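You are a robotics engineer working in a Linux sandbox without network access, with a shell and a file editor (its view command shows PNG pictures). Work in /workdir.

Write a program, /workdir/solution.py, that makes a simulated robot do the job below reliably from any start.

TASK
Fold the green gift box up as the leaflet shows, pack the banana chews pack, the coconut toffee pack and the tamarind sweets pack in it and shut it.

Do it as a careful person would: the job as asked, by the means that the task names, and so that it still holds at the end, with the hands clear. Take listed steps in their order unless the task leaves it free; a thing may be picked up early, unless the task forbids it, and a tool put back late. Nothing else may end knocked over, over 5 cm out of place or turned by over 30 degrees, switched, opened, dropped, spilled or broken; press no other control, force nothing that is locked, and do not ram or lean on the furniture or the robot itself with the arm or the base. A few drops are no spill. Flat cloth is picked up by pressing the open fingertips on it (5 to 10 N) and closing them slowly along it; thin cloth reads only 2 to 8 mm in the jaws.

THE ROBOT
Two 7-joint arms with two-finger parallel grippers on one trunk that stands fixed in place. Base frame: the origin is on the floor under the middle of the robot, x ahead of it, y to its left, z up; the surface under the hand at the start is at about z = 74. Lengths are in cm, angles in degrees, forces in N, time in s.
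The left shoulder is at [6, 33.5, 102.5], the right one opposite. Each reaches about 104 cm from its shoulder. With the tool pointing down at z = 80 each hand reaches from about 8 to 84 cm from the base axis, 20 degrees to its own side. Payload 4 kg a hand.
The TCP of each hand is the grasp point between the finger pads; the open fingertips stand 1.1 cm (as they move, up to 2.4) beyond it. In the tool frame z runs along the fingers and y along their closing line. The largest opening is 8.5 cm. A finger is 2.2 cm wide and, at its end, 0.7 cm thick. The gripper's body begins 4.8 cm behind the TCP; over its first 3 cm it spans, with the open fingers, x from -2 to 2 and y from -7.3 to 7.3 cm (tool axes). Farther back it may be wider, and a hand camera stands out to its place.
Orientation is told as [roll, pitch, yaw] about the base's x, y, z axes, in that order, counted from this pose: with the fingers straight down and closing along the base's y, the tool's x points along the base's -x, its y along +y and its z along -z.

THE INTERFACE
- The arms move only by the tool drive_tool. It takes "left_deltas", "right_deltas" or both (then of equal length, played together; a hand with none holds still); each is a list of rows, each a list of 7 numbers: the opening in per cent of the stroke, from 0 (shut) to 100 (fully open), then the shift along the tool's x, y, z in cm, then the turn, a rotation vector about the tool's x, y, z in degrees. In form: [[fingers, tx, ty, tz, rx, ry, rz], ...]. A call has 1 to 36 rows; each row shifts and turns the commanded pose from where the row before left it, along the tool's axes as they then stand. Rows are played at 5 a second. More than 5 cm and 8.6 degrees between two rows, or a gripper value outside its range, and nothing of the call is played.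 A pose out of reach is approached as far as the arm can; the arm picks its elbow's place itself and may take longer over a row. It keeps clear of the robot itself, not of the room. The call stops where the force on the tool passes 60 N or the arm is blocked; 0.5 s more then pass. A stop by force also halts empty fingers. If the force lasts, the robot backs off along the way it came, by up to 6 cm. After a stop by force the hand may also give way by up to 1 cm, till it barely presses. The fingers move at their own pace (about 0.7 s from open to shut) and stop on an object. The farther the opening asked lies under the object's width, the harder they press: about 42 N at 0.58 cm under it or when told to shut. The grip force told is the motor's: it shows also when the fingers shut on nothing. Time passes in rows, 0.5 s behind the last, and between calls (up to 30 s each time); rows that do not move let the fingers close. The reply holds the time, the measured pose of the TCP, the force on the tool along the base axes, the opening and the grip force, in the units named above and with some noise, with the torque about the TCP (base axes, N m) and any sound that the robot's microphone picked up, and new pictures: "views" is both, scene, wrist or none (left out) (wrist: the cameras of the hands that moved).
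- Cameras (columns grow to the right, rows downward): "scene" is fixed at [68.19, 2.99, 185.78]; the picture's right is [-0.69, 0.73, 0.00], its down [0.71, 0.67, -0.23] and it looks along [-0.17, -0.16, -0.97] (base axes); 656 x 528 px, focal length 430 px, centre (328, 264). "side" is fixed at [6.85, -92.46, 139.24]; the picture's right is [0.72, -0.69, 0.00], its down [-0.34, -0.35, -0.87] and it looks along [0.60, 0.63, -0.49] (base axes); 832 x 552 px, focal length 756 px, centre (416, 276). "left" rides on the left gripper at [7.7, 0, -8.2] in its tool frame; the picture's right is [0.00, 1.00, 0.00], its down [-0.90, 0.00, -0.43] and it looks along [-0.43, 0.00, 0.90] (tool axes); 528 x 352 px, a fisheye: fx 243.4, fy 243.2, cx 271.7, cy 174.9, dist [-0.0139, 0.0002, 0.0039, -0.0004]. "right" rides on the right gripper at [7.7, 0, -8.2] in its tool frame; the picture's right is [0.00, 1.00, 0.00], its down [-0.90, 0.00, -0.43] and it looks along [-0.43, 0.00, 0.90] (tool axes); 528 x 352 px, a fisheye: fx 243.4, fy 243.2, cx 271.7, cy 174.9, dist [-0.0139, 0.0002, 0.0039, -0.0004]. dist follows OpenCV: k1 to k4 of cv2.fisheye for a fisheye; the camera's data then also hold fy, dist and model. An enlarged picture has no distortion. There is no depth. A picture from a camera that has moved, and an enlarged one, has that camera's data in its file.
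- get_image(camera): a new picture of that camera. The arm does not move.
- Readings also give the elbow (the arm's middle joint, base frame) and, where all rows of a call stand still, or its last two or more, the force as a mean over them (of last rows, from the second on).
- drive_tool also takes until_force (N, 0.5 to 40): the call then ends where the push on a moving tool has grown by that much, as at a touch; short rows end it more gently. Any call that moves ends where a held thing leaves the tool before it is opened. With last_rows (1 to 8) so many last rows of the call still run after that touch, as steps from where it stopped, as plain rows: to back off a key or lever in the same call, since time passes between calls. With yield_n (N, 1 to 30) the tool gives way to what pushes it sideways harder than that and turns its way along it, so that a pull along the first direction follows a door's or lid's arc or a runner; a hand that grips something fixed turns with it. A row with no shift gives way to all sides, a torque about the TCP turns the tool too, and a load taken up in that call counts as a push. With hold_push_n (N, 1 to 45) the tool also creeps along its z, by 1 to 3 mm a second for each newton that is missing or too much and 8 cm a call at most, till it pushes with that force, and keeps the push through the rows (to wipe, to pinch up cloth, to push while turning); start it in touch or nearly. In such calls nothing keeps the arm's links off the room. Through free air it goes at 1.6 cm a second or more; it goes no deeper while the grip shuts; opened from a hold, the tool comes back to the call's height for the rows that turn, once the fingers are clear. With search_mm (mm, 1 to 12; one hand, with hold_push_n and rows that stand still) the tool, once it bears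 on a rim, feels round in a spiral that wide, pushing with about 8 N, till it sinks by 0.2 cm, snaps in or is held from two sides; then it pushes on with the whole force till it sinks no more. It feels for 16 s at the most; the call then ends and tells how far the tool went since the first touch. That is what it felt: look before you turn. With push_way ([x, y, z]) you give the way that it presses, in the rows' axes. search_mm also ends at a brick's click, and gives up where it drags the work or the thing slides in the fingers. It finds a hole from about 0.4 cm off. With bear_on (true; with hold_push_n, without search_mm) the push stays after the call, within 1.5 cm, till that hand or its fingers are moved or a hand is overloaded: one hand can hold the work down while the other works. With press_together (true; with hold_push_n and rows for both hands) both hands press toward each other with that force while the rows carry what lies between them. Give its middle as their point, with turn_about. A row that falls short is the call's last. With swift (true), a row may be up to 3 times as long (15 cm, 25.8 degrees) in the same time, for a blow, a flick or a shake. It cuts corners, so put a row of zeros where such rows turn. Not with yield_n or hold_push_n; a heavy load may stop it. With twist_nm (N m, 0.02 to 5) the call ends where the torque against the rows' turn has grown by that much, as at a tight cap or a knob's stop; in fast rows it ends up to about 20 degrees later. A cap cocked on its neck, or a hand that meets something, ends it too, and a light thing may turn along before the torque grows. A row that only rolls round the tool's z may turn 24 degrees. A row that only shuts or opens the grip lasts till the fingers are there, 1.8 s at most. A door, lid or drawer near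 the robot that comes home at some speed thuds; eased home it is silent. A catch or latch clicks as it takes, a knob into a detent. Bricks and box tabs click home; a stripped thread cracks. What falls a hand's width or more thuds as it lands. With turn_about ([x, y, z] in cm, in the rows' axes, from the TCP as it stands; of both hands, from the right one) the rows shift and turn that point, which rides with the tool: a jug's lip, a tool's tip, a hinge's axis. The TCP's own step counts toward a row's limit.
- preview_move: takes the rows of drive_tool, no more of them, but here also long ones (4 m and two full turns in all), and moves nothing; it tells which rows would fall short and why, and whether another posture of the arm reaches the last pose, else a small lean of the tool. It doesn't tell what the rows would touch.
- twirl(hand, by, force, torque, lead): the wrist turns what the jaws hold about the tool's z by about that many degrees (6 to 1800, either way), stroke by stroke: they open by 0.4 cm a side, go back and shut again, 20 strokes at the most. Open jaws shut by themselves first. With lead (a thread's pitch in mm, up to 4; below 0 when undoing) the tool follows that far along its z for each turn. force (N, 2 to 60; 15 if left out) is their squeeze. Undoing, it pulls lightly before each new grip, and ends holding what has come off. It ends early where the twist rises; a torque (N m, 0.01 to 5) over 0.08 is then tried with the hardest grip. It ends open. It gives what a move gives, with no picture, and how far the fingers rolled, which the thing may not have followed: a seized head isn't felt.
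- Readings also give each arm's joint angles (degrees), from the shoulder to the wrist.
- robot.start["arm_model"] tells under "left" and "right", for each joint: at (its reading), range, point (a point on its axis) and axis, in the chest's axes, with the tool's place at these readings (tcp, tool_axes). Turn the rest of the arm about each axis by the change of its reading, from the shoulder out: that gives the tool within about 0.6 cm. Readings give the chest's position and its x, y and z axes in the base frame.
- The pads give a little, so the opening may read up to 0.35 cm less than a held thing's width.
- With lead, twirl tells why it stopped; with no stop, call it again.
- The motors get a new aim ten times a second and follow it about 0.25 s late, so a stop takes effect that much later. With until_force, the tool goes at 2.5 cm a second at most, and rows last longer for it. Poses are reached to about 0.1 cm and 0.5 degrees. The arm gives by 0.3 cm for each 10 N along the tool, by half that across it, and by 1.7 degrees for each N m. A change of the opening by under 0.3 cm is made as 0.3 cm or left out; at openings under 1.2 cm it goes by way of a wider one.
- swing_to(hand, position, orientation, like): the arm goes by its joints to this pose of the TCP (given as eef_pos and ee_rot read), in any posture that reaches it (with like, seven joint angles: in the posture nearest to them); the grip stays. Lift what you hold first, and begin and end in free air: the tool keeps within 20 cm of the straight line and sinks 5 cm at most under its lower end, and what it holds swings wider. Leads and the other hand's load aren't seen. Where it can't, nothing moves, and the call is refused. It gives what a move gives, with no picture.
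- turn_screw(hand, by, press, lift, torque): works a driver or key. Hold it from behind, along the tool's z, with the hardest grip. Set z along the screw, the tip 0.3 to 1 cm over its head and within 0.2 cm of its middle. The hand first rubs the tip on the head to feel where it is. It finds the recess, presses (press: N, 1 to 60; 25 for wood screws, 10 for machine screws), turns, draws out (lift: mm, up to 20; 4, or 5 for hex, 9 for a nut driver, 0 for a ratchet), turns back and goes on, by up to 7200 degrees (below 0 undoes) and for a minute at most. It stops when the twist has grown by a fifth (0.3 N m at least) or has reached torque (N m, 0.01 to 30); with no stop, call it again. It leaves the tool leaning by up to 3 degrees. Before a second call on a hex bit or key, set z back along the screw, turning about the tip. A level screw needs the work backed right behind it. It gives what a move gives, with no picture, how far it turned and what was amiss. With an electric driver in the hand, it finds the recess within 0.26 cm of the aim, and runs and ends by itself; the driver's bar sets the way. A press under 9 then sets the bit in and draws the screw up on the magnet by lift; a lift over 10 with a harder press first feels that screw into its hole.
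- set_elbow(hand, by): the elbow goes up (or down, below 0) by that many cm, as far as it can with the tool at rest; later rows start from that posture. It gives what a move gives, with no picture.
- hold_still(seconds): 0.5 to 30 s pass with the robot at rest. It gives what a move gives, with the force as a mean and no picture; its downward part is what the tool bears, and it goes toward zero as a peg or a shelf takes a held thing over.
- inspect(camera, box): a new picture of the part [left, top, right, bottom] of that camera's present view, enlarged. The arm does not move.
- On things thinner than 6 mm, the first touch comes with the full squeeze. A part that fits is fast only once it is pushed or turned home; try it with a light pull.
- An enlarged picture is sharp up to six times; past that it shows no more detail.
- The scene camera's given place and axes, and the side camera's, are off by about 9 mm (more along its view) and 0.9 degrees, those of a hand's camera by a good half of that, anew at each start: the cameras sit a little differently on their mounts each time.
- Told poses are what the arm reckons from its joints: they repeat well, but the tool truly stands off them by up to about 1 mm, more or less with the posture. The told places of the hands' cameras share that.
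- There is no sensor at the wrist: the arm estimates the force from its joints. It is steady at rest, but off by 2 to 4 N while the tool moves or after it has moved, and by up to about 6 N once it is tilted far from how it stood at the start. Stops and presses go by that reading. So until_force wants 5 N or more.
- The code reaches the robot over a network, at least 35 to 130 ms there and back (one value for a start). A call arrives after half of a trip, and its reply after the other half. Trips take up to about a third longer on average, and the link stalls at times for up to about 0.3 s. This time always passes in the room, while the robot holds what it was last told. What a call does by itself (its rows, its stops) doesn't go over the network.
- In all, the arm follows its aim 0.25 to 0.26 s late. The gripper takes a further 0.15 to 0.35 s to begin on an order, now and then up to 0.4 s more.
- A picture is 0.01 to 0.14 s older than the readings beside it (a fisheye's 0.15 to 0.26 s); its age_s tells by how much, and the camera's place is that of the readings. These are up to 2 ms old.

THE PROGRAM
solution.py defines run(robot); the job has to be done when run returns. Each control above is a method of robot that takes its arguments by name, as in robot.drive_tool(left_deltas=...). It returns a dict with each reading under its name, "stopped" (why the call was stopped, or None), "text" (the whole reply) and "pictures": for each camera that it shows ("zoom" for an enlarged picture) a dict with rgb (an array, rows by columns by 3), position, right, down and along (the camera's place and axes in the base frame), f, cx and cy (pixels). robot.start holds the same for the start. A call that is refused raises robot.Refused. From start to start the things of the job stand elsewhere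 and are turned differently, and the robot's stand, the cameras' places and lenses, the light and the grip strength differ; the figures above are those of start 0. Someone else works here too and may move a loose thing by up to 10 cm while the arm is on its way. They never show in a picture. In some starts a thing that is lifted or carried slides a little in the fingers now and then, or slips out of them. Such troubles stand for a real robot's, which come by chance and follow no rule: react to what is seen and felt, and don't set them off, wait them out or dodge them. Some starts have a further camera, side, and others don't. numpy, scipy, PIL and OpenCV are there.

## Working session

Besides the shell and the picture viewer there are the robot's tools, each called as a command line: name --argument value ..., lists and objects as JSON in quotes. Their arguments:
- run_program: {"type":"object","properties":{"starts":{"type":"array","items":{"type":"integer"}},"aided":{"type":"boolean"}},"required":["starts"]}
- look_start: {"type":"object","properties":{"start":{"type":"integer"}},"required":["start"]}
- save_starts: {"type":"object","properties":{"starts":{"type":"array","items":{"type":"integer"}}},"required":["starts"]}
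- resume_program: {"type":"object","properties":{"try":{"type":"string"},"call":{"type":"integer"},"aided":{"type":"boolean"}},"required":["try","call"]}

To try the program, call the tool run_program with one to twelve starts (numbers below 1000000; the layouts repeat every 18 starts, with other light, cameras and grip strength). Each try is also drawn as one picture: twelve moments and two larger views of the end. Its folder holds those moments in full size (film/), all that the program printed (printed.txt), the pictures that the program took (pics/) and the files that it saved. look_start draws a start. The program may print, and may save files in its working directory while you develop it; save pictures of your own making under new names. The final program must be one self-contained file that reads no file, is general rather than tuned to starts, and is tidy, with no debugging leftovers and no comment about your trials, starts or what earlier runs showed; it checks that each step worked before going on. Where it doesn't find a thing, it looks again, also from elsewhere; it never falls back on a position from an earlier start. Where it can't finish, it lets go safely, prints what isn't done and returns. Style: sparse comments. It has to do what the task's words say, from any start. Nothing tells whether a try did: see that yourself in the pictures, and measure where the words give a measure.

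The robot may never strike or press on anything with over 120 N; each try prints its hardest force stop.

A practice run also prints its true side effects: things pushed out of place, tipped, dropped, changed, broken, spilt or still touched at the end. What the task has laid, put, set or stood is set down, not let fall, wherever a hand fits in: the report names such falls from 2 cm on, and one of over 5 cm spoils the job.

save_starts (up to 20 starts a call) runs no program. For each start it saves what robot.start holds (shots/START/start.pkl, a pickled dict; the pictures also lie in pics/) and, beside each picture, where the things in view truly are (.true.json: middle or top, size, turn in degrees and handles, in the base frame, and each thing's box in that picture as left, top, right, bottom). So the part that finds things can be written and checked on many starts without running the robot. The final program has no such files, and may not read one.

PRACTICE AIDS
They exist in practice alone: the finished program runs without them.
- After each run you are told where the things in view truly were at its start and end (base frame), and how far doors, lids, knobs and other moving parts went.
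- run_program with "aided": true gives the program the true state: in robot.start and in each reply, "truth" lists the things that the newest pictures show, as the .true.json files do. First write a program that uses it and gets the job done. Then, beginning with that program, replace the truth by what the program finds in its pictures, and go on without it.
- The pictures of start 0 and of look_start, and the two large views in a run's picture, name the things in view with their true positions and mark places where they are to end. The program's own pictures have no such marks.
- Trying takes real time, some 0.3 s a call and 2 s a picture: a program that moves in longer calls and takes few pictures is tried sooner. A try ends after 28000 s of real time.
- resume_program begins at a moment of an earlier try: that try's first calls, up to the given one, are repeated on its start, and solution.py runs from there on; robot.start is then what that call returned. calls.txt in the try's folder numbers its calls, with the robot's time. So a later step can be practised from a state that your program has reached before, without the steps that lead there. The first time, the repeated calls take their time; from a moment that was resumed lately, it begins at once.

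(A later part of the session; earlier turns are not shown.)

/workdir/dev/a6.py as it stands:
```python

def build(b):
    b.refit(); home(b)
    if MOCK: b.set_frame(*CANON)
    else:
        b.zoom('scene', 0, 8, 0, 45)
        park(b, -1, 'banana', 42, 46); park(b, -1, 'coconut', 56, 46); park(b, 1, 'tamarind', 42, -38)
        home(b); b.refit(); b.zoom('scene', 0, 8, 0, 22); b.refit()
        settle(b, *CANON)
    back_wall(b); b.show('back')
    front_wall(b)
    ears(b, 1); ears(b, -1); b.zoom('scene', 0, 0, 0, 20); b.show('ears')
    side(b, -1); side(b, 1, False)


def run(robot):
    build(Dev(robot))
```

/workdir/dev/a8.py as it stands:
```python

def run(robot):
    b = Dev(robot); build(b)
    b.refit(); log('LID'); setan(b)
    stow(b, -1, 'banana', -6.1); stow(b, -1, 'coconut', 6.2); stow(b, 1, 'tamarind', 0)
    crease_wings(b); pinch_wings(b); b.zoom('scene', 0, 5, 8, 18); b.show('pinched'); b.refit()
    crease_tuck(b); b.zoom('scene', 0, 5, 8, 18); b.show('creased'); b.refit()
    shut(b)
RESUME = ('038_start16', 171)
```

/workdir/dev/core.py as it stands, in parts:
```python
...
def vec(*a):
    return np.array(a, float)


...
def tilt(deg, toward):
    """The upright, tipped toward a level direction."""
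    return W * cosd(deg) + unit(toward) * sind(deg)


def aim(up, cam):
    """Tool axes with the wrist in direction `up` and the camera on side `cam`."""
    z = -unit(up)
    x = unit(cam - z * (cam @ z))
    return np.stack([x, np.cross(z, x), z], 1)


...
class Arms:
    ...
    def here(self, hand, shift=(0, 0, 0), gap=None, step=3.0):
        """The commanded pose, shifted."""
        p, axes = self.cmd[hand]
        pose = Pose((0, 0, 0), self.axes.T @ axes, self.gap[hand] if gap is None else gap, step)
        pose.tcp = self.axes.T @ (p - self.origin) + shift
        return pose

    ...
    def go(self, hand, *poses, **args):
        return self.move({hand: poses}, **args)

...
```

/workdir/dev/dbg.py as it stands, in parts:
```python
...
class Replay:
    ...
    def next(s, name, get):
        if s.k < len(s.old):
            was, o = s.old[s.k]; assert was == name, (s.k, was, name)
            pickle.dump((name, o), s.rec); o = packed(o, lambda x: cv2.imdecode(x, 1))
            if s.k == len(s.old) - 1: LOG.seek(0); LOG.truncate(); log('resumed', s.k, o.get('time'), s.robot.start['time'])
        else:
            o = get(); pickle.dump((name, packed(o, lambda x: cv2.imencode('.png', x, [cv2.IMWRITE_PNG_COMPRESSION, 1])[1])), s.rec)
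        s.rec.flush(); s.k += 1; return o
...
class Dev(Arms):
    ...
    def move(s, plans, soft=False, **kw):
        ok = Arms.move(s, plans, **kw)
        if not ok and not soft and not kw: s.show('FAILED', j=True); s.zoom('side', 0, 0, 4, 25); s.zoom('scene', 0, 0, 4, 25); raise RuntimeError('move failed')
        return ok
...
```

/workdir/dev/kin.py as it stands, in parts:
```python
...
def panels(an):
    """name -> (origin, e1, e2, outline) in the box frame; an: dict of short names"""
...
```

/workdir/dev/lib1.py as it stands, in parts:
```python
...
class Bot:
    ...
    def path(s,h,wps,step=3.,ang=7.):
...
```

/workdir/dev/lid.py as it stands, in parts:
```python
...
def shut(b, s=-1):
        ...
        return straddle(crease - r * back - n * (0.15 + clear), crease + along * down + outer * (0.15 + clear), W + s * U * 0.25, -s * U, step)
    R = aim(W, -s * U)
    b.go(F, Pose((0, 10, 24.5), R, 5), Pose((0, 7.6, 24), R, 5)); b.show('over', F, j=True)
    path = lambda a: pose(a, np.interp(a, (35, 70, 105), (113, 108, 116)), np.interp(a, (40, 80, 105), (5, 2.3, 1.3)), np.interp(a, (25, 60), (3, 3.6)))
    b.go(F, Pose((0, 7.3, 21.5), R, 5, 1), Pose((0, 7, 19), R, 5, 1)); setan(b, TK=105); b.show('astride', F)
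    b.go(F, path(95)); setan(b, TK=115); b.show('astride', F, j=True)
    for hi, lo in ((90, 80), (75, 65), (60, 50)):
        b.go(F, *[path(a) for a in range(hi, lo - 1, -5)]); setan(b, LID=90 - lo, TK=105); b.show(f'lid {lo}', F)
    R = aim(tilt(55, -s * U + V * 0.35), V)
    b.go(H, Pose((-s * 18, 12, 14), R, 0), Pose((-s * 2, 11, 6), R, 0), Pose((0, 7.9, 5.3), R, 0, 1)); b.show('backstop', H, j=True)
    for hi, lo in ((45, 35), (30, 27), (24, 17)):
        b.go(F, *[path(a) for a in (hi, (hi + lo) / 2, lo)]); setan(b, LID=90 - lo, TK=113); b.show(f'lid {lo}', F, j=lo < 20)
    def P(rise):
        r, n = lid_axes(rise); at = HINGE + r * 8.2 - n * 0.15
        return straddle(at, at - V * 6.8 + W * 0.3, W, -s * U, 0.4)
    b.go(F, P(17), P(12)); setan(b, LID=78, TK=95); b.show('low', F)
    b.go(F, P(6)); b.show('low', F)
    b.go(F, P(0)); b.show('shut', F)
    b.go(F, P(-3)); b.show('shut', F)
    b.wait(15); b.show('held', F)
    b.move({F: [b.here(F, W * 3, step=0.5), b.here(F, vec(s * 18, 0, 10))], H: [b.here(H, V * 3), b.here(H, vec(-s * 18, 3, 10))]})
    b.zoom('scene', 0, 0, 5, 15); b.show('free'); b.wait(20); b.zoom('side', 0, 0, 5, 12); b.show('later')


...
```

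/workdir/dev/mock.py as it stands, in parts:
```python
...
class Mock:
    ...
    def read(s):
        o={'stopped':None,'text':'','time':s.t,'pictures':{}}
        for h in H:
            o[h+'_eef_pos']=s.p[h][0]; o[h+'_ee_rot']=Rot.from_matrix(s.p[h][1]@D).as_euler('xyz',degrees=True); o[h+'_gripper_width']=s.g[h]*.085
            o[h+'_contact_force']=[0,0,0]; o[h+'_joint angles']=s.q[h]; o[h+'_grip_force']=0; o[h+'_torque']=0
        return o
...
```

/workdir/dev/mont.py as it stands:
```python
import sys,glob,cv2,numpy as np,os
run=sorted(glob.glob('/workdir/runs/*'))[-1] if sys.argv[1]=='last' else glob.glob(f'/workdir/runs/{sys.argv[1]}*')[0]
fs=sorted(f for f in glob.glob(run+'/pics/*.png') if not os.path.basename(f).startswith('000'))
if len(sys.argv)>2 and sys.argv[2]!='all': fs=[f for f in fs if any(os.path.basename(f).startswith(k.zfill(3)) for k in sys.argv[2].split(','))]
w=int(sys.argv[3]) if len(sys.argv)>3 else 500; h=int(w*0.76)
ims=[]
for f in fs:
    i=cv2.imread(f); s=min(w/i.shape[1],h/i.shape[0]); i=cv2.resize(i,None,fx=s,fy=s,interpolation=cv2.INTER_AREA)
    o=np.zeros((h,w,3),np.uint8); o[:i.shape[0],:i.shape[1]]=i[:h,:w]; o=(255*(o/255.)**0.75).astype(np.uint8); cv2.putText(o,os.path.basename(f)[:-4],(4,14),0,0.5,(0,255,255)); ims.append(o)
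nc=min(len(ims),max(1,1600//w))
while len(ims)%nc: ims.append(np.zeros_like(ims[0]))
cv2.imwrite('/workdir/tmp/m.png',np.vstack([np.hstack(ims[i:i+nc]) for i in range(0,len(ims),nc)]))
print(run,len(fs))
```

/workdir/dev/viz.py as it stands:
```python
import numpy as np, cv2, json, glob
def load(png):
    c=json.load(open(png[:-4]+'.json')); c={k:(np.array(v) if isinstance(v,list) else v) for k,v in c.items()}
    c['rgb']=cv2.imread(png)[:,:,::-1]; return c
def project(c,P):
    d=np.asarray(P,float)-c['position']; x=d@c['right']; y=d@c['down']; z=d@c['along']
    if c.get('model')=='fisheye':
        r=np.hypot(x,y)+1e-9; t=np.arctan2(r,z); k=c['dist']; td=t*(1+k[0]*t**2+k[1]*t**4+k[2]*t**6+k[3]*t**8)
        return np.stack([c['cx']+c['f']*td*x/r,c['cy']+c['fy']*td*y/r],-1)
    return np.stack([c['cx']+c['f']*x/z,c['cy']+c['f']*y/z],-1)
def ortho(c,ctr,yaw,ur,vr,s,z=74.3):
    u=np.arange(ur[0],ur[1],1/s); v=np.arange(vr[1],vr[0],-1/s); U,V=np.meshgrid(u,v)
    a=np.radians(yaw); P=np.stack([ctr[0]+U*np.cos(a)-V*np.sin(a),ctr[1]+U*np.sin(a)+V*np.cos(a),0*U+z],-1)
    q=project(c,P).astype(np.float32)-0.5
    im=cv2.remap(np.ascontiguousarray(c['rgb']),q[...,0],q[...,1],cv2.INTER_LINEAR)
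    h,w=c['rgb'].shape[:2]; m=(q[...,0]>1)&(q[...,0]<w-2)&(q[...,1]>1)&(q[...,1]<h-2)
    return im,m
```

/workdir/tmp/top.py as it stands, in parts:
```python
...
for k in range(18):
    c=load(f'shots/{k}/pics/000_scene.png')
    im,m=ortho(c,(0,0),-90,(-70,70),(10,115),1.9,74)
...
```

View /workdir/start0/pics/000_scene.png

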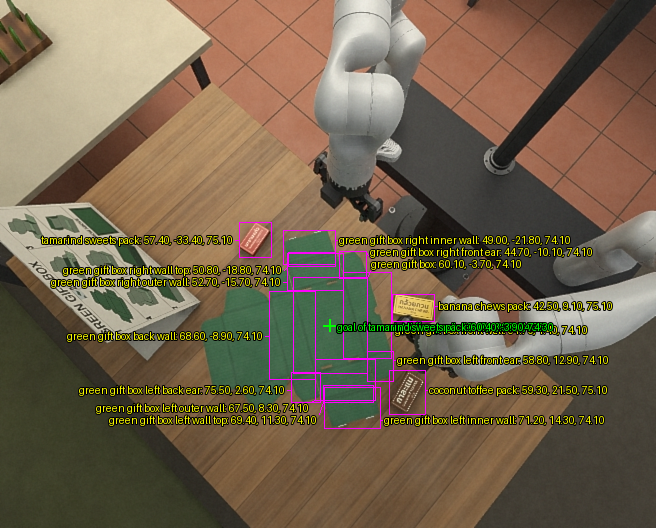

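```bash
cd /workdir; dev/lg2 | tail -60; ls runs/043_start16; tail -30 runs/043_start16/calls.txt | cut -c1-150
```

```text
resumed 171 None 475.6
#171 end: r[20.0 0.0 14.0] F[-1 0 0] box[0.1 -0.2 0.1] 1 LID-20 LW2
LID
#174 grabbed: l[0.0 -0.0 0.7] F[0 0 -1] g5.0 box[-7.1 41.1 0.1] 90 LID-20
#177 down: l[-3.5 0.4 1.1] F[1 0 -2] g5.0 box[0.0 0.0 0.1] 0 LID-20
#181 stowed: l[-22.0 -3.0 14.0] F[2 -1 0] g4.0 box[0.0 0.0 0.1] 0 LW2
    banana [-6.0 0.4 0.0] -179.0
#184 grabbed: l[-0.0 0.0 0.6] F[-1 -2 0] g4.8 box[-6.9 -41.1 0.1] -90 LID-20 LW2
#187 down: l[3.5 0.4 1.0] F[2 -3 -1] g4.8 box[0.0 0.0 0.1] 0 LID-20
#191 stowed: l[-21.9 -3.1 13.9] F[1 -1 -0] g4.0 box[0.0 0.0 0.1] 0 LW2
    coconut [6.2 0.5 0.0] -1.0
#194 grabbed: r[0.0 0.0 1.2] F[0 1 -2] g4.6 box[7.2 43.1 0.1] -90 LID-20 LW2
#197 down: r[0.0 0.4 1.5] F[-0 1 -1] g4.6 box[0.0 0.0 0.1] 0
#200 stowed: r[22.1 -2.9 14.0] F[1 1 0] g4.0 box[0.0 0.0 0.1] 0 LW2
    tamarind [0.0 0.5 0.0] 0.0
#201 at wings: l[-12.9 9.8 14.5] F[1 0 2] g8.0[-8 50 -32 67 8 74 71] r[13.0 9.9 14.5] F[-0 2 -1] g8.0[7 50 -21 62 -0 74 68] box[0.0 0.0 0.1] 0 LID-20 LW2
#202 gripped: l[-13.0 8.1 14.8] F[0 -2 0] g0.3 r[13.0 8.2 14.8] F[-1 1 -2] g0.3 box[0.0 0.1 0.1] 0 LID-11
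#204 folded: l[-8.0 5.3 15.3] F[-1 -2 1] g0.3[31 36 8 80 3 65 -56] r[10.0 5.0 15.4] F[2 0 -0] g0.3[35 36 8 80 -4 60 -22] box[0.1 0.2 0.1] 1 LID-11 LW119 RW86
#207 folded: l[-9.9 4.9 15.4] F[0 -1 1] g0.3[18 31 -4 89 3 55 -18] r[8.1 5.3 15.3] F[2 -1 2] g0.3[45 44 19 68 -6 72 -58] box[0.1 0.2 0.1] 1 LID-12 LW84 RW120
#210 eased: l[-11.2 6.0 15.4] F[-0 -2 2] g0.3 r[11.1 6.1 15.5] F[0 1 -0] g0.3 box[0.1 0.2 0.1] 1 LID-16 LW63 RW65
#211 off: l[-11.1 7.3 20.2] F[1 -0 -2] g3.0 r[11.2 7.3 20.2] F[-0 0 -1] g3.0 box[0.1 0.2 0.1] 1 LID-18 LW63 RW65
#213 beside: l[-13.6 8.2 13.8] F[3 -1 -0] g4.9[-32 63 -38 74 -23 71 98] r[13.7 8.3 13.7] F[-2 1 -3] g4.8[-19 60 -31 78 -35 65 100] box[0.1 0.2 0.1] 1 LID-18 LW63 RW65
#214 wings in: l[-7.4 7.7 13.9] F[-1 -2 -1] g3.5 r[7.5 7.9 13.9] F[2 2 -4] g3.5 box[0.1 0.2 0.1] 1 LID-21 LW132 RW130
#215 pinched: l[-6.6 8.3 13.7] F[1 -4 2] g1.7 r[6.7 8.3 13.7] F[0 1 -4] g1.8 box[0.1 0.1 0.2] 1 LID-19 LW158 RW157
#217 off: l[-18.7 7.9 13.7] F[2 1 0] g4.4 r[18.7 8.0 13.8] F[-1 1 -3] g4.4 box[0.1 -0.0 0.1] 0 LW94 RW93
#219 pinched: l[-21.9 3.1 23.9] F[3 -1 -2] g4.2 r[22.1 3.1 23.9] F[-1 1 -2] g4.2 box[0.1 -0.0 0.1] 0 LW94 RW93
#220 holds: r[10.5 -1.4 4.1] F[-0 1 0] g1.0 box[-0.1 0.0 0.2] 0 LID-20 LW94 RW92
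#221 tuck: l[-1.9 8.4 22.1] F[1 -0 -1] g0.3[-5 42 -34 68 -3 70 68] box[-0.1 0.0 0.2] 0 LID-8 TK1 LW94 RW92
#222 half: l[-1.9 11.1 20.1] F[2 -2 2] g0.3[-2 26 -27 118 6 -8 76] box[-0.1 0.1 0.1] 0 LID-26 TK70 LW94 RW92
#223 folded: l[-2.0 15.1 14.4] F[2 -0 3] g0.3[15 58 -10 130 4 -86 94] box[-0.1 0.0 0.2] 0 BW87 LID-54 TK135 LW94 RW92
#225 eased: l[-2.0 10.7 19.9] F[2 -1 -2] g0.3[5 26 -20 124 4 -20 77] box[-0.1 0.0 0.2] 0 LID-28 TK76 LW94 RW92
#226 off: l[-3.9 7.7 22.5] F[1 -2 -1] g3.0[-0 19 -25 128 8 -17 74] box[-0.1 0.0 0.2] 0 LID-28 TK76 LW93 RW92
#227 behind: l[0.1 16.6 15.9] F[1 -1 0][23 56 -7 39 6 85 62] box[-0.1 0.0 0.2] 0 LID-28 TK76 LW93 RW92
#228 pushed: l[0.1 4.9 16.4] F[2 0 -1] box[-0.1 0.0 0.2] 0 LID14 TK76 LW93 RW92
#230 left: l[0.1 12.0 22.8] F[1 -0 1] box[-0.1 0.0 0.2] 0 LID4 TK76 LW93 RW92
#232 creased: l[0.1 12.1 22.9] F[1 -1 0] r[20.0 -3.8 15.9] F[0 1 2] g4.0 box[-0.1 0.0 0.1] 0 LID4 TK76 LW93 RW92
#233 over: l[0.0 7.6 23.8] F[-0 -1 -1] g5.0[25 40 -9 57 6 83 58] box[0.0 0.0 0.1] 0 LID4 TK76 LW93 RW92
#234 astride: l[0.1 7.0 19.3] F[2 -2 7] g5.0 box[0.0 0.0 0.1] 0 LID4 TK99 LW93 RW92
#235 astride: l[0.2 6.1 18.8] F[1 -3 12] g3.6[13 45 -14 62 -8 79 67] box[0.0 0.0 0.1] 0 LID7 TK120 LW93 RW92
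#236 lid 80: l[0.1 3.1 17.5] F[1 -2 2] g3.9 box[0.0 0.0 0.1] 0 LID12 TK111 LW93 RW92
#237 lid 65: l[0.1 0.6 15.7] F[1 -2 3] g4.3 box[0.0 0.0 0.1] 0 LID24 TK111 LW93 RW92
#238 lid 50: l[0.1 -1.2 13.5] F[2 -0 2] g4.8 box[0.0 0.0 0.1] 0 LID38 TK112 LW93 RW92
   #239>> right hand out of reach, approached as far as the arm can: row 23 (row 23: joint 5, 7 at its end (1 is at the shoulder); short by 0.7 cm and 7.0 degrees)
#239 FAILED: l[0.1 -1.1 13.5] F[2 -1 2] g4.8[14 34 -15 92 -7 51 67] r[17.8 11.4 14.2] F[-1 0 -3][-29 71 -57 65 176 -70 175] box[0.0 0.0 0.1] 0 LID38 TK112 LW93 RW92
calls.txt
film
film.png
log.txt
pics
printed.txt
replies.pkl
solution.py
states.pkl
212 569.0 s drive_tool
213 572.2 s drive_tool
214 574.3 s drive_tool
215 576.1 s drive_tool
216 582.7 s hold_still
217 585.1 s drive_tool
218 587.1 s drive_tool
219 587.2 s inspect
220 592.5 s drive_tool
221 596.8 s drive_tool
222 599.3 s drive_tool
223 601.6 s drive_tool
224 606.3 s hold_still
225 608.5 s drive_tool
226 611.0 s drive_tool
227 614.8 s drive_tool
228 617.5 s drive_tool
229 620.2 s hold_still
230 622.6 s drive_tool
231 625.7 s drive_tool
232 625.8 s inspect
233 627.4 s drive_tool
234 629.3 s drive_tool
235 631.0 s drive_tool
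236 633.4 s drive_tool
237 635.3 s drive_tool
238 637.4 s drive_tool
239 644.0 s drive_tool
240 644.2 s inspect
241 644.4 s inspect
```

```bash
cd /workdir; python3 - <<'E'
import re
s=open('dev/lid.py').read()
a=s.index("    R = aim(tilt(55, -s * U + V * 0.35), V)"); b=s.index("    for hi, lo in ((45, 35)")
s=s[:a]+s[b:]
s=s.replace("b.move({F: [b.here(F, W * 3, step=0.5), b.here(F, vec(s * 18, 0, 10))], H: [b.here(H, V * 3), b.here(H, vec(-s * 18, 3, 10))]})","b.go(F, b.here(F, W * 3, step=0.5), b.here(F, vec(s * 18, 0, 10)))")
open('dev/lid.py','w').write(s)
s=open('dev/a8.py').read(); s=re.sub(r"RESUME = .*","RESUME = ('043_start16', 238)",s); open('dev/a8.py','w').write(s)
E
dev/mk ops.py a6.py lid.py a8.py
```

```text
(no output)
```

resume_program --try "runs/043_start16" --call 238 --aided true

```text
start 16: the program ran to its end; ended at 688 s after 12 calls; force stops 0; side effects: none; picture: runs/044_start16/film.png
truly, at the start (base frame, cm): green gift box middle [52.9, -4.0, 74.1], turned -69.0 degrees; banana chews pack middle [44.2, 39.0, 75.1], turned -81.0 degrees; green gift box inside top [53.2, -3.9, 74.3], turned -69.0 degrees; coconut toffee pack middle [56.3, 27.6, 75.1], turned 3.0 degrees; tamarind sweets pack middle [40.9, -32.8, 75.1], turned -10.0 degrees; green gift box left inner wall middle [45.3, 15.8, 74.1], turned to 0.0 degrees (shut 90.0, open 0.0); green gift box left wall top middle [46.6, 12.5, 74.1], turned to 0.0 degrees (shut 90.0, open 0.0); green gift box front wall middle [43.6, -7.5, 74.1], turned to 0.0 degrees (shut 90.0, open 0.0); green gift box right front ear middle [48.6, -20.1, 74.1], turned to -0.0 degrees (shut 90.0, open 0.0); green gift box left outer wall middle [47.8, 9.2, 74.1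], turned to 0.0 degrees (shut 90.0, open 0.0); green gift box left front ear middle [38.9, 5.1, 74.1], turned to -0.0 degrees (shut 90.0, open 0.0); green gift box right outer wall middle [57.9, -17.2, 74.1], turned to 0.0 degrees (shut 90.0, open 0.0); green gift box left back ear middle [57.2, 12.1, 74.1], turned to 0.0 degrees (shut 90.0, open 0.0); green gift box right wall top middle [59.2, -20.5, 74.1], turned to 0.0 degrees (shut 90.0, open 0.0); green gift box right inner wall middle [60.4, -23.8, 74.1], turned to 0.0 degrees (shut 90.0, open 0.0); green gift box back wall middle [62.1, -0.5, 74.1], turned to -0.0 degrees (shut 90.0, open 0.0)
truly, at the end (base frame, cm): green gift box middle [49.2, 5.0, 74.1], turned -90.0 degrees; banana chews pack middle [49.5, 11.6, 75.4], turned -180.0 degrees; green gift box inside top [49.6, 5.0, 74.3], turned -90.0 degrees; coconut toffee pack middle [49.6, -1.3, 75.4], turned -1.0 degrees; tamarind sweets pack middle [49.6, 5.1, 75.4], turned 0.0 degrees; green gift box left wall top middle [49.2, 15.5, 80.6], turned to 91.7 degrees (shut 90.0, open 0.0); green gift box right wall top middle [49.2, -5.5, 80.7], turned to 83.8 degrees (shut 90.0, open 0.0); green gift box left outer wall middle [49.2, 15.9, 77.4], turned to 89.6 degrees (shut 90.0, open 0.0); green gift box left lid wing middle [49.2, 14.6, 78.0], turned to 93.4 degrees (shut 90.0, open 0.0); green gift box left inner wall middle [49.2, 15.2, 77.4], turned to 87.7 degrees (shut 90.0, open 0.0); green gift box right front ear middle [45.5, -5.5, 77.3], turned to 89.6 degrees (shut 90.0, open 0.0); green gift box right outer wall middle [49.2, -5.8, 77.4], turned to 89.6 degrees (shut 90.0, open 0.0); green gift box right lid wing middle [49.2, -4.6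, 78.0], turned to 92.4 degrees (shut 90.0, open 0.0); green gift box right inner wall middle [49.2, -5.1, 77.5], turned to 95.5 degrees (shut 90.0, open 0.0); green gift box right back ear middle [52.8, -5.5, 77.2], turned to 89.6 degrees (shut 90.0, open 0.0); green gift box lid middle [49.2, 5.0, 80.4], turned to 90.9 degrees (shut 90.0, open 0.0)
truly, parts that move: green gift box left inner wall turns from 90 (shut) to 0 (open) degrees: 0 at the start, 0 to 87.7 on the way, 87.7 at the end; green gift box left wall top turns from 90 (shut) to 0 (open) degrees: 0 at the start, 0 to 92.8 on the way, 91.7 at the end; green gift box front wall turns from 90 (shut) to 0 (open) degrees: 0 at the start, 0 to 89.6 on the way, 89.2 at the end; green gift box right front ear turns from 90 (shut) to 0 (open) degrees: -0 at the start, -0 to 89.6 on the way, 89.6 at the end; green gift box left outer wall turns from 90 (shut) to 0 (open) degrees: 0 at the start, 0 to 89.6 on the way, 89.6 at the end; green gift box left front ear turns from 90 (shut) to 0 (open) degrees: -0 at the start, -0 to 89.6 on the way, 89.6 at the end; green gift box right outer wall turns from 90 (shut) to 0 (open) degrees: 0 at the start, 0 to 89.7 on the way, 89.6 at the end; green gift box left back ear turns from 90 (shut) to 0 (open) degrees: 0 at the start, 0 to 0 on the way, 0 at the end
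```

```bash
cd /workdir; dev/lg2 | tail -20; python3 dev/mont.py last all 500; cat runs/044_start16/printed.txt | tail
```

```text
resumed 238 637.4 637.4
#238 lid 50: l[0.1 -1.2 13.5] F[2 -0 2] g4.8 box[0.0 0.0 0.1] 0 LID38 TK112 LW93 RW92
#239 lid 35: l[0.2 -2.1 11.2] F[3 1 4] g4.9 box[0.0 0.0 0.1] 0 LID53 TK119 LW93 RW92
#240 lid 27: l[0.1 -2.7 10.0] F[0 -0 2] g4.9 box[0.0 0.0 0.1] 0 LID62 TK119 LW93 RW92
#241 lid 17: l[0.1 -3.2 8.2] F[1 -3 2] g4.9[31 28 -4 123 1 4 58] box[0.0 0.1 0.1] 0 LID73 TK118 LW93 RW92
#242 low: l[0.1 -4.7 8.6] F[-0 -1 2] g6.9 box[0.0 0.0 0.1] 0 LID76 TK100 LW93 RW92
#243 low: l[0.1 -4.9 7.8] F[1 -1 1] g6.9 box[0.0 0.0 0.1] 0 LID83 TK96 LW93 RW92
#244 shut: l[0.1 -5.0 7.0] F[1 -2 1] g6.9 box[0.0 0.0 0.1] 0 LID88 TK92 LW93 RW92
#245 shut: l[0.2 -4.9 6.6] F[-0 -1 4] g6.9 box[0.0 0.0 0.1] 0 LID91 TK89 LW93 RW92
#246 held: l[0.2 -4.9 6.6] F[0 -1 3] g6.9 box[0.0 0.0 0.1] 0 LID91 TK89 LW93 RW92
#248 free: l[-17.9 -5.0 16.5] F[2 -2 -0] g6.9 r[20.0 -3.8 15.9] F[-1 -0 0] g4.0 box[0.0 0.0 0.1] 0 LW93 RW92
#250 later: l[-17.8 -4.9 16.5] F[1 -2 0] g6.9 r[20.0 -3.8 15.9] F[-1 -0 0] g4.0 box[0.0 0.0 0.1] 0 LW93 RW92
/workdir/runs/044_start16 2
```

View /workdir/tmp/m.png

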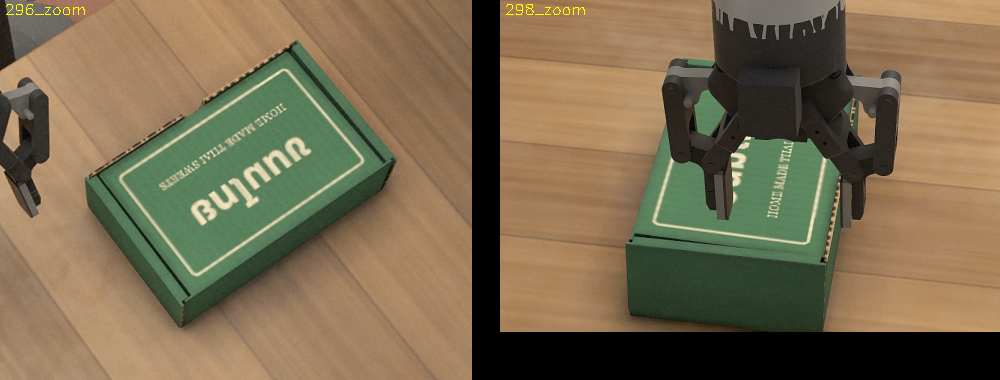

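```bash
cd /workdir; ls -la --time-style=full-iso runs/038_start16 | head; ls -la --time-style=full-iso runs/038_start16/pics | sed -n '4,6p;$p'; ls shots/3/pics; cat shots/3/pics/000_left.json; python3 - <<'E'
import json,pickle,numpy as np
for k in range(18):
    S=pickle.load(open(f'shots/{k}/start.pkl','rb'))
    T={}
    import glob
    for f in glob.glob(f'shots/{k}/pics/*.true.json'):
        j=json.load(open(f)); j=j if isinstance(j,list) else j.get('things',j)
        for t in j: T[t['name']]=t
    P=S['pictures']
    print(k,[ (n.split()[0],T[n]['centre'],T[n].get('yaw')) for n in T if n.endswith('pack') or n=='green gift box'],'side' in P,np.round(P['scene']['position']),round(P['scene']['f']),P['scene']['rgb'].shape[:2],round(P['left']['f']),P['left']['rgb'].shape[:2],P['left'].get('model'))
E
```

```text
total 12744
drwxr-xr-x  4 agent agent     4096 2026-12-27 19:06:37.520548919 +0000 .
drwxr-xr-x 45 agent agent     4096 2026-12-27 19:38:53.148461992 +0000 ..
-rw-r--r--  1 agent agent     3723 1970-01-01 00:00:00.000000000 +0000 calls.txt
drwxr-xr-x  2 agent agent     4096 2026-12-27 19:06:37.504548920 +0000 film
-rw-r--r--  1 agent agent  1203816 1970-01-01 00:00:00.000000000 +0000 film.png
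-rw-r--r--  1 agent agent     5072 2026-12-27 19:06:20.080549702 +0000 log.txt
drwxr-xr-x  2 agent agent     4096 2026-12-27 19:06:19.973691905 +0000 pics
-rw-r--r--  1 agent agent        0 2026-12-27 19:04:25.464669092 +0000 printed.txt
-rw-r--r--  1 agent agent 10406962 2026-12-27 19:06:20.016549705 +0000 replies.pkl
-rw-r--r-- 1 agent agent    197 1970-01-01 00:00:00.000000000 +0000 171_zoom.json
-rw-r--r-- 1 agent agent 538531 1970-01-01 00:00:00.000000000 +0000 171_zoom.png
-rw-r--r-- 1 agent agent    197 1970-01-01 00:00:00.000000000 +0000 172_zoom.json
-rw-r--r-- 1 agent agent 542389 1970-01-01 00:00:00.000000000 +0000 210_zoom.png
000_left.json
000_left.png
000_left.true.json
000_right.json
000_right.png
000_right.true.json
000_scene.json
000_scene.png
000_scene.true.json
000_side.json
000_side.png
000_side.true.json
{"position": [37.97, 46.75, 112.17], "right": [0.0009, 1.0, 0.0], "down": [0.9026, -0.0008, 0.4305], "along": [0.4305, -0.0003, -0.9026], "f": 243.4, "cx": 271.7, "cy": 174.9, "fy": 243.2, "dist": [-0.0139, 0.0002, 0.0039, -0.0004], "model": "fisheye", "age_s": 0.195}0 [('green', [60.1, -3.7, 74.1], -122.0), ('banana', [42.5, 9.1, 75.1], 123.0), ('coconut', [59.3, 21.5, 75.1], -168.0), ('tamarind', [57.4, -33.4, 75.1], -169.0)] True [ 68.   3. 186.] 430 (528, 656) 243 (352, 528) fisheye
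1 [('green', [43.2, 10.0, 74.1], -98.0), ('banana', [37.1, 46.8, 75.1], 105.0), ('coconut', [64.1, 25.0, 75.1], 10.0), ('tamarind', [50.2, -31.1, 75.1], -107.0)] True [ 31.   2. 193.] 600 (528, 656) 243 (352, 528) fisheye
2 [('green', [51.1, -7.1, 74.1], -58.0), ('banana', [39.6, 31.8, 75.1], -110.0), ('coconut', [55.1, 26.9, 75.1], 166.0), ('tamarind', [50.9, -33.8, 75.1], -104.0)] True [ 13.  -1. 184.] 639 (528, 656) 243 (352, 528) fisheye
3 [('green', [46.9, 12.5, 74.1], -109.0), ('banana', [39.3, 41.0, 75.1], -31.0), ('coconut', [51.3, 49.0, 75.1], 54.0), ('tamarind', [41.3, -27.9, 75.1], -39.0)] True [ 18.   1. 187.] 604 (528, 656) 243 (352, 528) fisheye
4 [('green', [60.7, 11.5, 74.1], -179.0), ('banana', [34.7, 39.5, 75.1], 175.0), ('coconut', [57.5, 31.1, 75.1], -47.0), ('tamarind', [44.5, -27.9, 75.1], 177.0)] True [ 60.  -9. 192.] 492 (528, 656) 243 (352, 528) fisheye
5 [('green', [45.5, 7.4, 74.1], -119.0), ('banana', [41.1, 36.0, 75.1], -31.0), ('coconut', [62.6, 28.9, 75.1], -41.0), ('tamarind', [44.5, -29.0, 75.1], -115.0)] True [ 45.   1. 190.] 489 (528, 656) 243 (352, 528) fisheye
6 [('green', [52.9, -6.1, 74.1], -68.0), ('banana', [85.6, 28.4, 75.1], -44.0), ('coconut', [67.6, 26.4, 75.1], -129.0), ('tamarind', [65.1, -38.9, 75.1], -15.0)] True [ 73.  -6. 192.] 482 (528, 656) 243 (352, 528) fisheye
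7 [('green', [45.3, -4.9, 74.1], -76.0), ('banana', [33.2, 40.1, 75.1], 146.0), ('coconut', [58.6, 24.6, 75.1], -17.0), ('tamarind', [30.0, -29.8, 75.1], -51.0)] True [  6. -10. 186.] 496 (528, 656) 243 (352, 528) fisheye
8 [('green', [41.0, -9.8, 74.1], -67.0), ('banana', [42.9, 15.8, 75.1], -153.0), ('coconut', [40.7, 29.7, 75.1], -75.0), ('tamarind', [37.8, -41.0, 75.1], 134.0)] True [ 12.   2. 220.] 725 (528, 656) 243 (352, 528) fisheye
9 [('green', [59.1, 1.0, 74.1], 63.0), ('banana', [34.4, 37.1, 75.1], -4.0), ('coconut', [64.7, 40.5, 75.1], 149.0), ('tamarind', [43.5, -29.9, 75.1], 164.0)] True [ 69.   7. 188.] 526 (528, 656) 243 (352, 528) fisheye
10 [('green', [54.3, -1.7, 74.1], -64.0), ('banana', [43.7, 37.8, 75.1], -18.0), ('coconut', [60.4, 30.8, 75.1], 94.0), ('tamarind', [56.9, -35.1, 75.1], -130.0)] True [ 44. -16. 192.] 479 (528, 656) 243 (352, 528) fisheye
11 [('green', [38.7, -5.4, 74.1], -61.0), ('banana', [39.4, 36.7, 75.1], -71.0), ('coconut', [54.7, 29.1, 75.1], 88.0), ('tamarind', [33.3, -32.9, 75.1], 151.0)] True [ 37.  13. 190.] 450 (528, 656) 243 (352, 528) fisheye
12 [('green', [48.5, -6.4, 74.1], 150.0), ('banana', [36.1, 22.0, 75.1], 22.0), ('coconut', [54.2, 37.4, 75.1], 18.0), ('tamarind', [49.3, -42.4, 75.1], -149.0)] True [ 17.  25. 183.] 463 (528, 656) 243 (352, 528) fisheye
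13 [('green', [59.4, 6.3, 74.1], -167.0), ('banana', [48.5, 34.7, 75.1], 81.0), ('coconut', [63.2, 29.0, 75.1], -90.0), ('tamarind', [42.9, -30.5, 75.1], -167.0)] True [ 36.   1. 188.] 543 (528, 656) 243 (352, 528) fisheye
14 [('green', [57.8, -11.0, 74.1], -91.0), ('banana', [46.4, 11.7, 75.1], 180.0), ('coconut', [33.2, 26.9, 75.1], -94.0), ('tamarind', [51.6, -45.1, 75.1], 2.0)] True [  7. -18. 217.] 725 (528, 656) 243 (352, 528) fisheye
15 [('green', [55.8, -4.1, 74.1], -83.0), ('banana', [51.6, 26.6, 75.1], -165.0), ('coconut', [67.8, 18.0, 75.1], 160.0), ('tamarind', [41.0, -54.3, 75.1], -26.0)] True [ 30.  -4. 188.] 549 (528, 656) 243 (352, 528) fisheye
16 [('green', [52.9, -4.0, 74.1], -69.0), ('banana', [44.2, 39.0, 75.1], -81.0), ('coconut', [56.3, 27.6, 75.1], 3.0), ('tamarind', [40.9, -32.8, 75.1], -10.0)] True [ 79. -27. 184.] 563 (528, 656) 243 (352, 528) fisheye
17 [('green', [42.8, 3.1, 74.1], -76.0), ('banana', [38.4, 38.4, 75.1], -168.0), ('coconut', [55.9, 38.5, 75.1], -173.0), ('tamarind', [52.0, -31.2, 75.1], -71.0)] True [ -4. -15. 218.] 725 (528, 656) 243 (352, 528) fisheye
```

```bash
cd /workdir; cat > tmp/lay.py <<'E'
import sys; sys.path.insert(0,'dev')
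from viz import *; from kin import panels
import pickle
ims=[]
for k in range(18):
    c=load(f'shots/{k}/pics/000_scene.png')
    im,m=ortho(c,(0,0),-90,(-65,65),(15,110),3,74); im=im*m[...,None]
    im=np.ascontiguousarray((255*(im/255.)**0.8).astype(np.uint8)[:,:,::-1])
    px=lambda x,y:(int((65-y)*3),int((110-x)*3))
    for n,(R,t,poly) in panels({}).items():
        cv2.polylines(im,[np.array([px(50+v,8-u) for u,v in poly])],True,(255,255,0),1)
    for x in (30,50,70,90):
        for y in (-50,-25,0,25,50): cv2.circle(im,px(x,y),1,(255,0,255),-1)
    cv2.putText(im,str(k),(5,20),0,0.7,(0,255,255),2); ims.append(im)
cv2.imwrite('tmp/m.png',np.vstack([np.hstack(ims[i:i+4]) for i in range(0,16,4)]+[np.hstack(ims[16:]+[0*ims[0]]*2)]))
E
python3 tmp/lay.py
```

```text
(no output)
```

View /workdir/tmp/m.png

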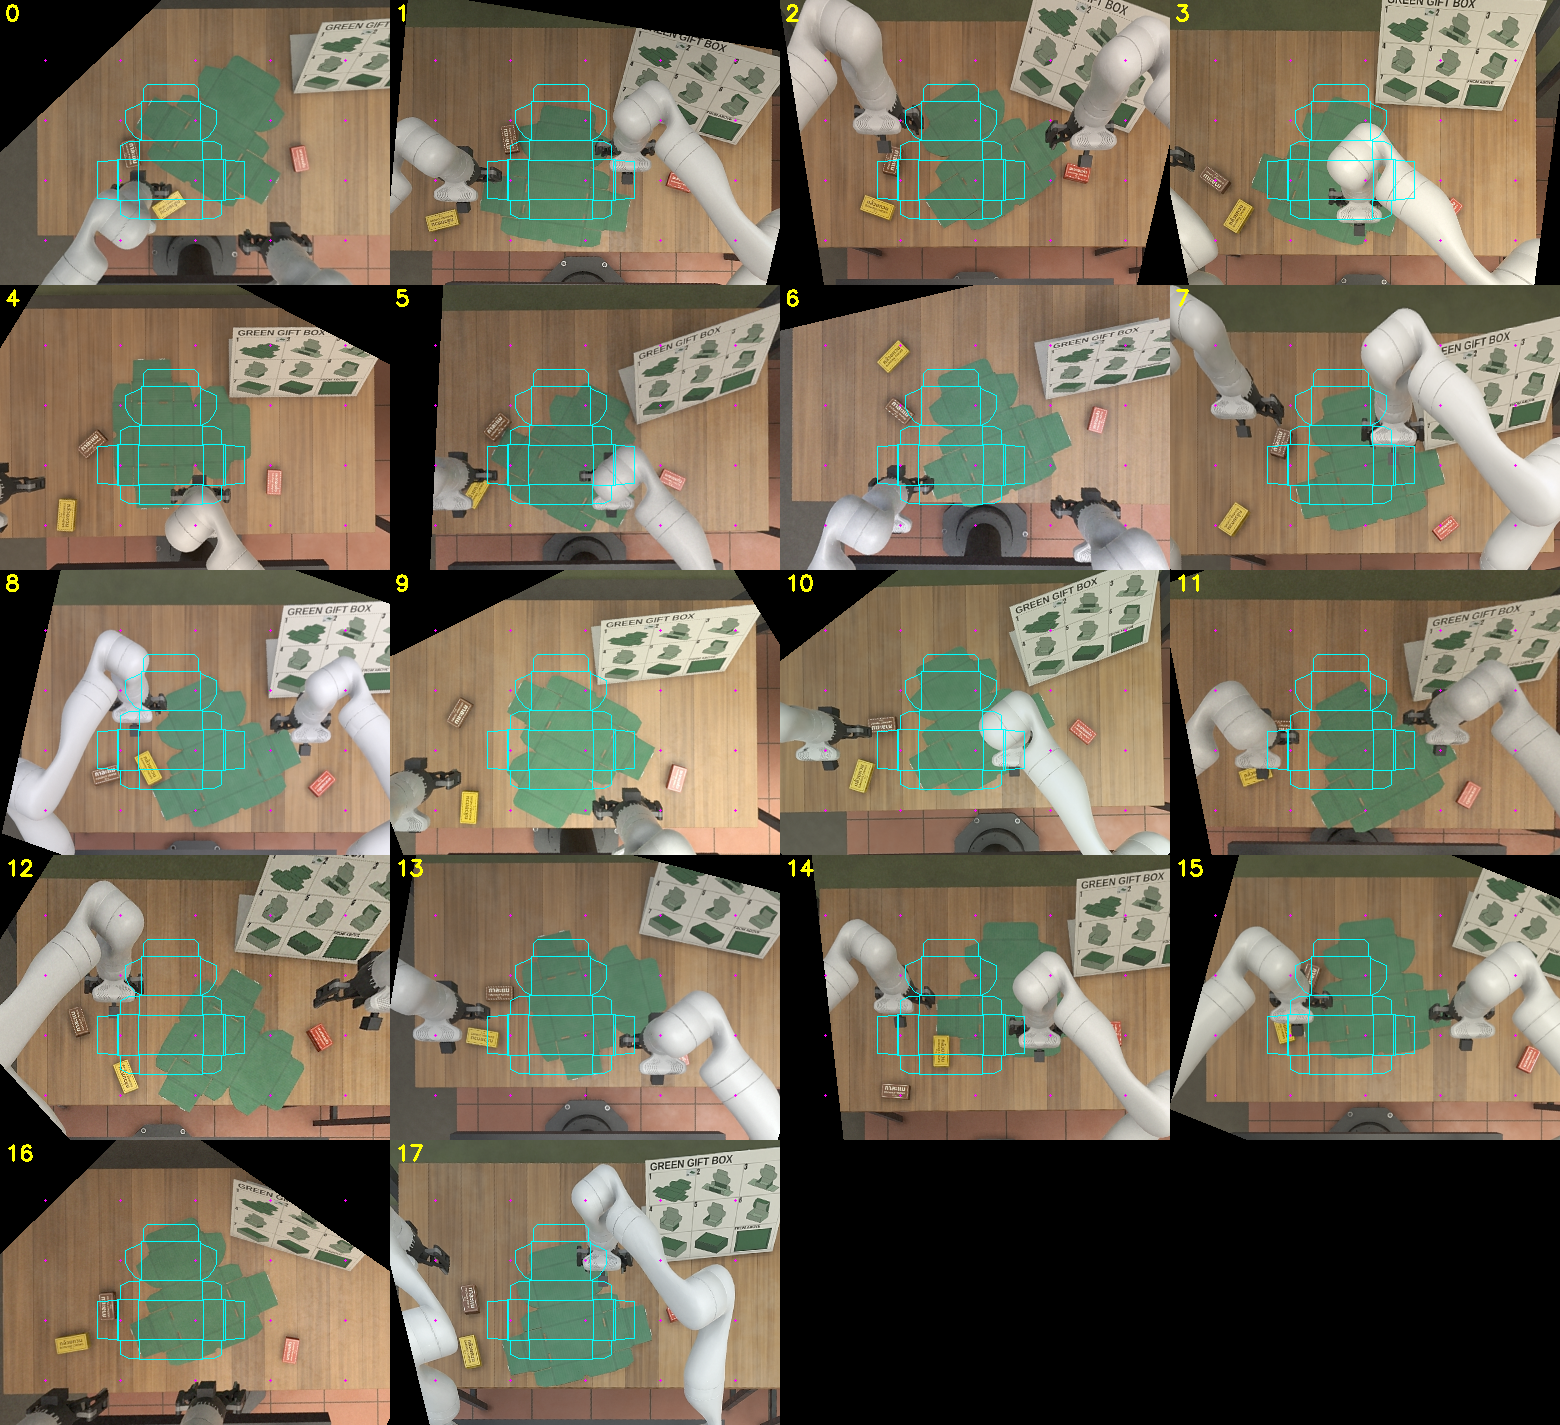

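save_starts --starts '[18,19,20,21,22,23,24,25,26,27,28,29,30,31,32,33,34,35]'

```text
shots/18: start.pkl, pics/000_scene.true.json, pics/000_right.true.json, pics/000_left.true.json, pics/000_side.true.json
shots/19: start.pkl, pics/000_scene.true.json, pics/000_right.true.json, pics/000_left.true.json, pics/000_side.true.json
shots/20: start.pkl, pics/000_scene.true.json, pics/000_right.true.json, pics/000_left.true.json, pics/000_side.true.json
shots/21: start.pkl, pics/000_scene.true.json, pics/000_right.true.json, pics/000_left.true.json, pics/000_side.true.json
shots/22: start.pkl, pics/000_scene.true.json, pics/000_right.true.json, pics/000_left.true.json, pics/000_side.true.json
shots/23: start.pkl, pics/000_scene.true.json, pics/000_right.true.json, pics/000_left.true.json, pics/000_side.true.json
shots/24: start.pkl, pics/000_scene.true.json, pics/000_right.true.json, pics/000_left.true.json, pics/000_side.true.json
shots/25: start.pkl, pics/000_scene.true.json, pics/000_right.true.json, pics/000_left.true.json, pics/000_side.true.json
shots/26: start.pkl, pics/000_scene.true.json, pics/000_right.true.json, pics/000_left.true.json, pics/000_side.true.json
shots/27: start.pkl, pics/000_scene.true.json, pics/000_right.true.json, pics/000_left.true.json, pics/000_side.true.json
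shots/28: start.pkl, pics/000_scene.true.json, pics/000_right.true.json, pics/000_left.true.json, pics/000_side.true.json
shots/29: start.pkl, pics/000_scene.true.json, pics/000_right.true.json, pics/000_left.true.json, pics/000_side.true.json
shots/30: start.pkl, pics/000_scene.true.json, pics/000_right.true.json, pics/000_left.true.json, pics/000_side.true.json
shots/31: start.pkl, pics/000_scene.true.json, pics/000_right.true.json, pics/000_left.true.json, pics/000_side.true.json
shots/32: start.pkl, pics/000_scene.true.json, pics/000_right.true.json, pics/000_left.true.json, pics/000_side.true.json
shots/33: start.pkl, pics/000_scene.true.json, pics/000_right.true.json, pics/000_left.true.json, pics/000_side.true.json
shots/34: start.pkl, pics/000_scene.true.json, pics/000_right.true.json, pics/000_left.true.json, pics/000_side.true.json
shots/35: start.pkl, pics/000_scene.true.json, pics/000_right.true.json, pics/000_left.true.json, pics/000_side.true.json
```

```bash
cd /workdir; cat > tmp/pk.py <<'E'
import sys; sys.path.insert(0,'dev')
from viz import *
def truth(k):
    T={}
    for f in glob.glob(f'shots/{k}/pics/*.true.json'):
        j=json.load(open(f)); j=j if isinstance(j,list) else j.get('things',j)
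        for t in j: T[t['name']]=t
    return T
rows=[]
for key in ('banana','coconut','tamarind'):
  for ks in (range(0,12),range(12,24),range(24,36)):
    r=[]
    for k in ks:
        t=next(t for n,t in truth(k).items() if key in n and n.endswith('pack'))
        c=load(f'shots/{k}/pics/000_scene.png'); im,m=ortho(c,t['centre'],t['yaw'],(-8,8),(-5.5,5.5),8,76.2); r.append(im[:,:,::-1])
    rows.append(np.hstack(r))
cv2.imwrite('tmp/m.png',np.vstack(rows))
E
python3 tmp/pk.py; ls shots
```

```text
0
1
10
11
12
13
14
15
16
17
18
19
2
20
21
22
23
24
25
26
27
28
29
3
30
31
32
33
34
35
4
5
6
7
8
9
```

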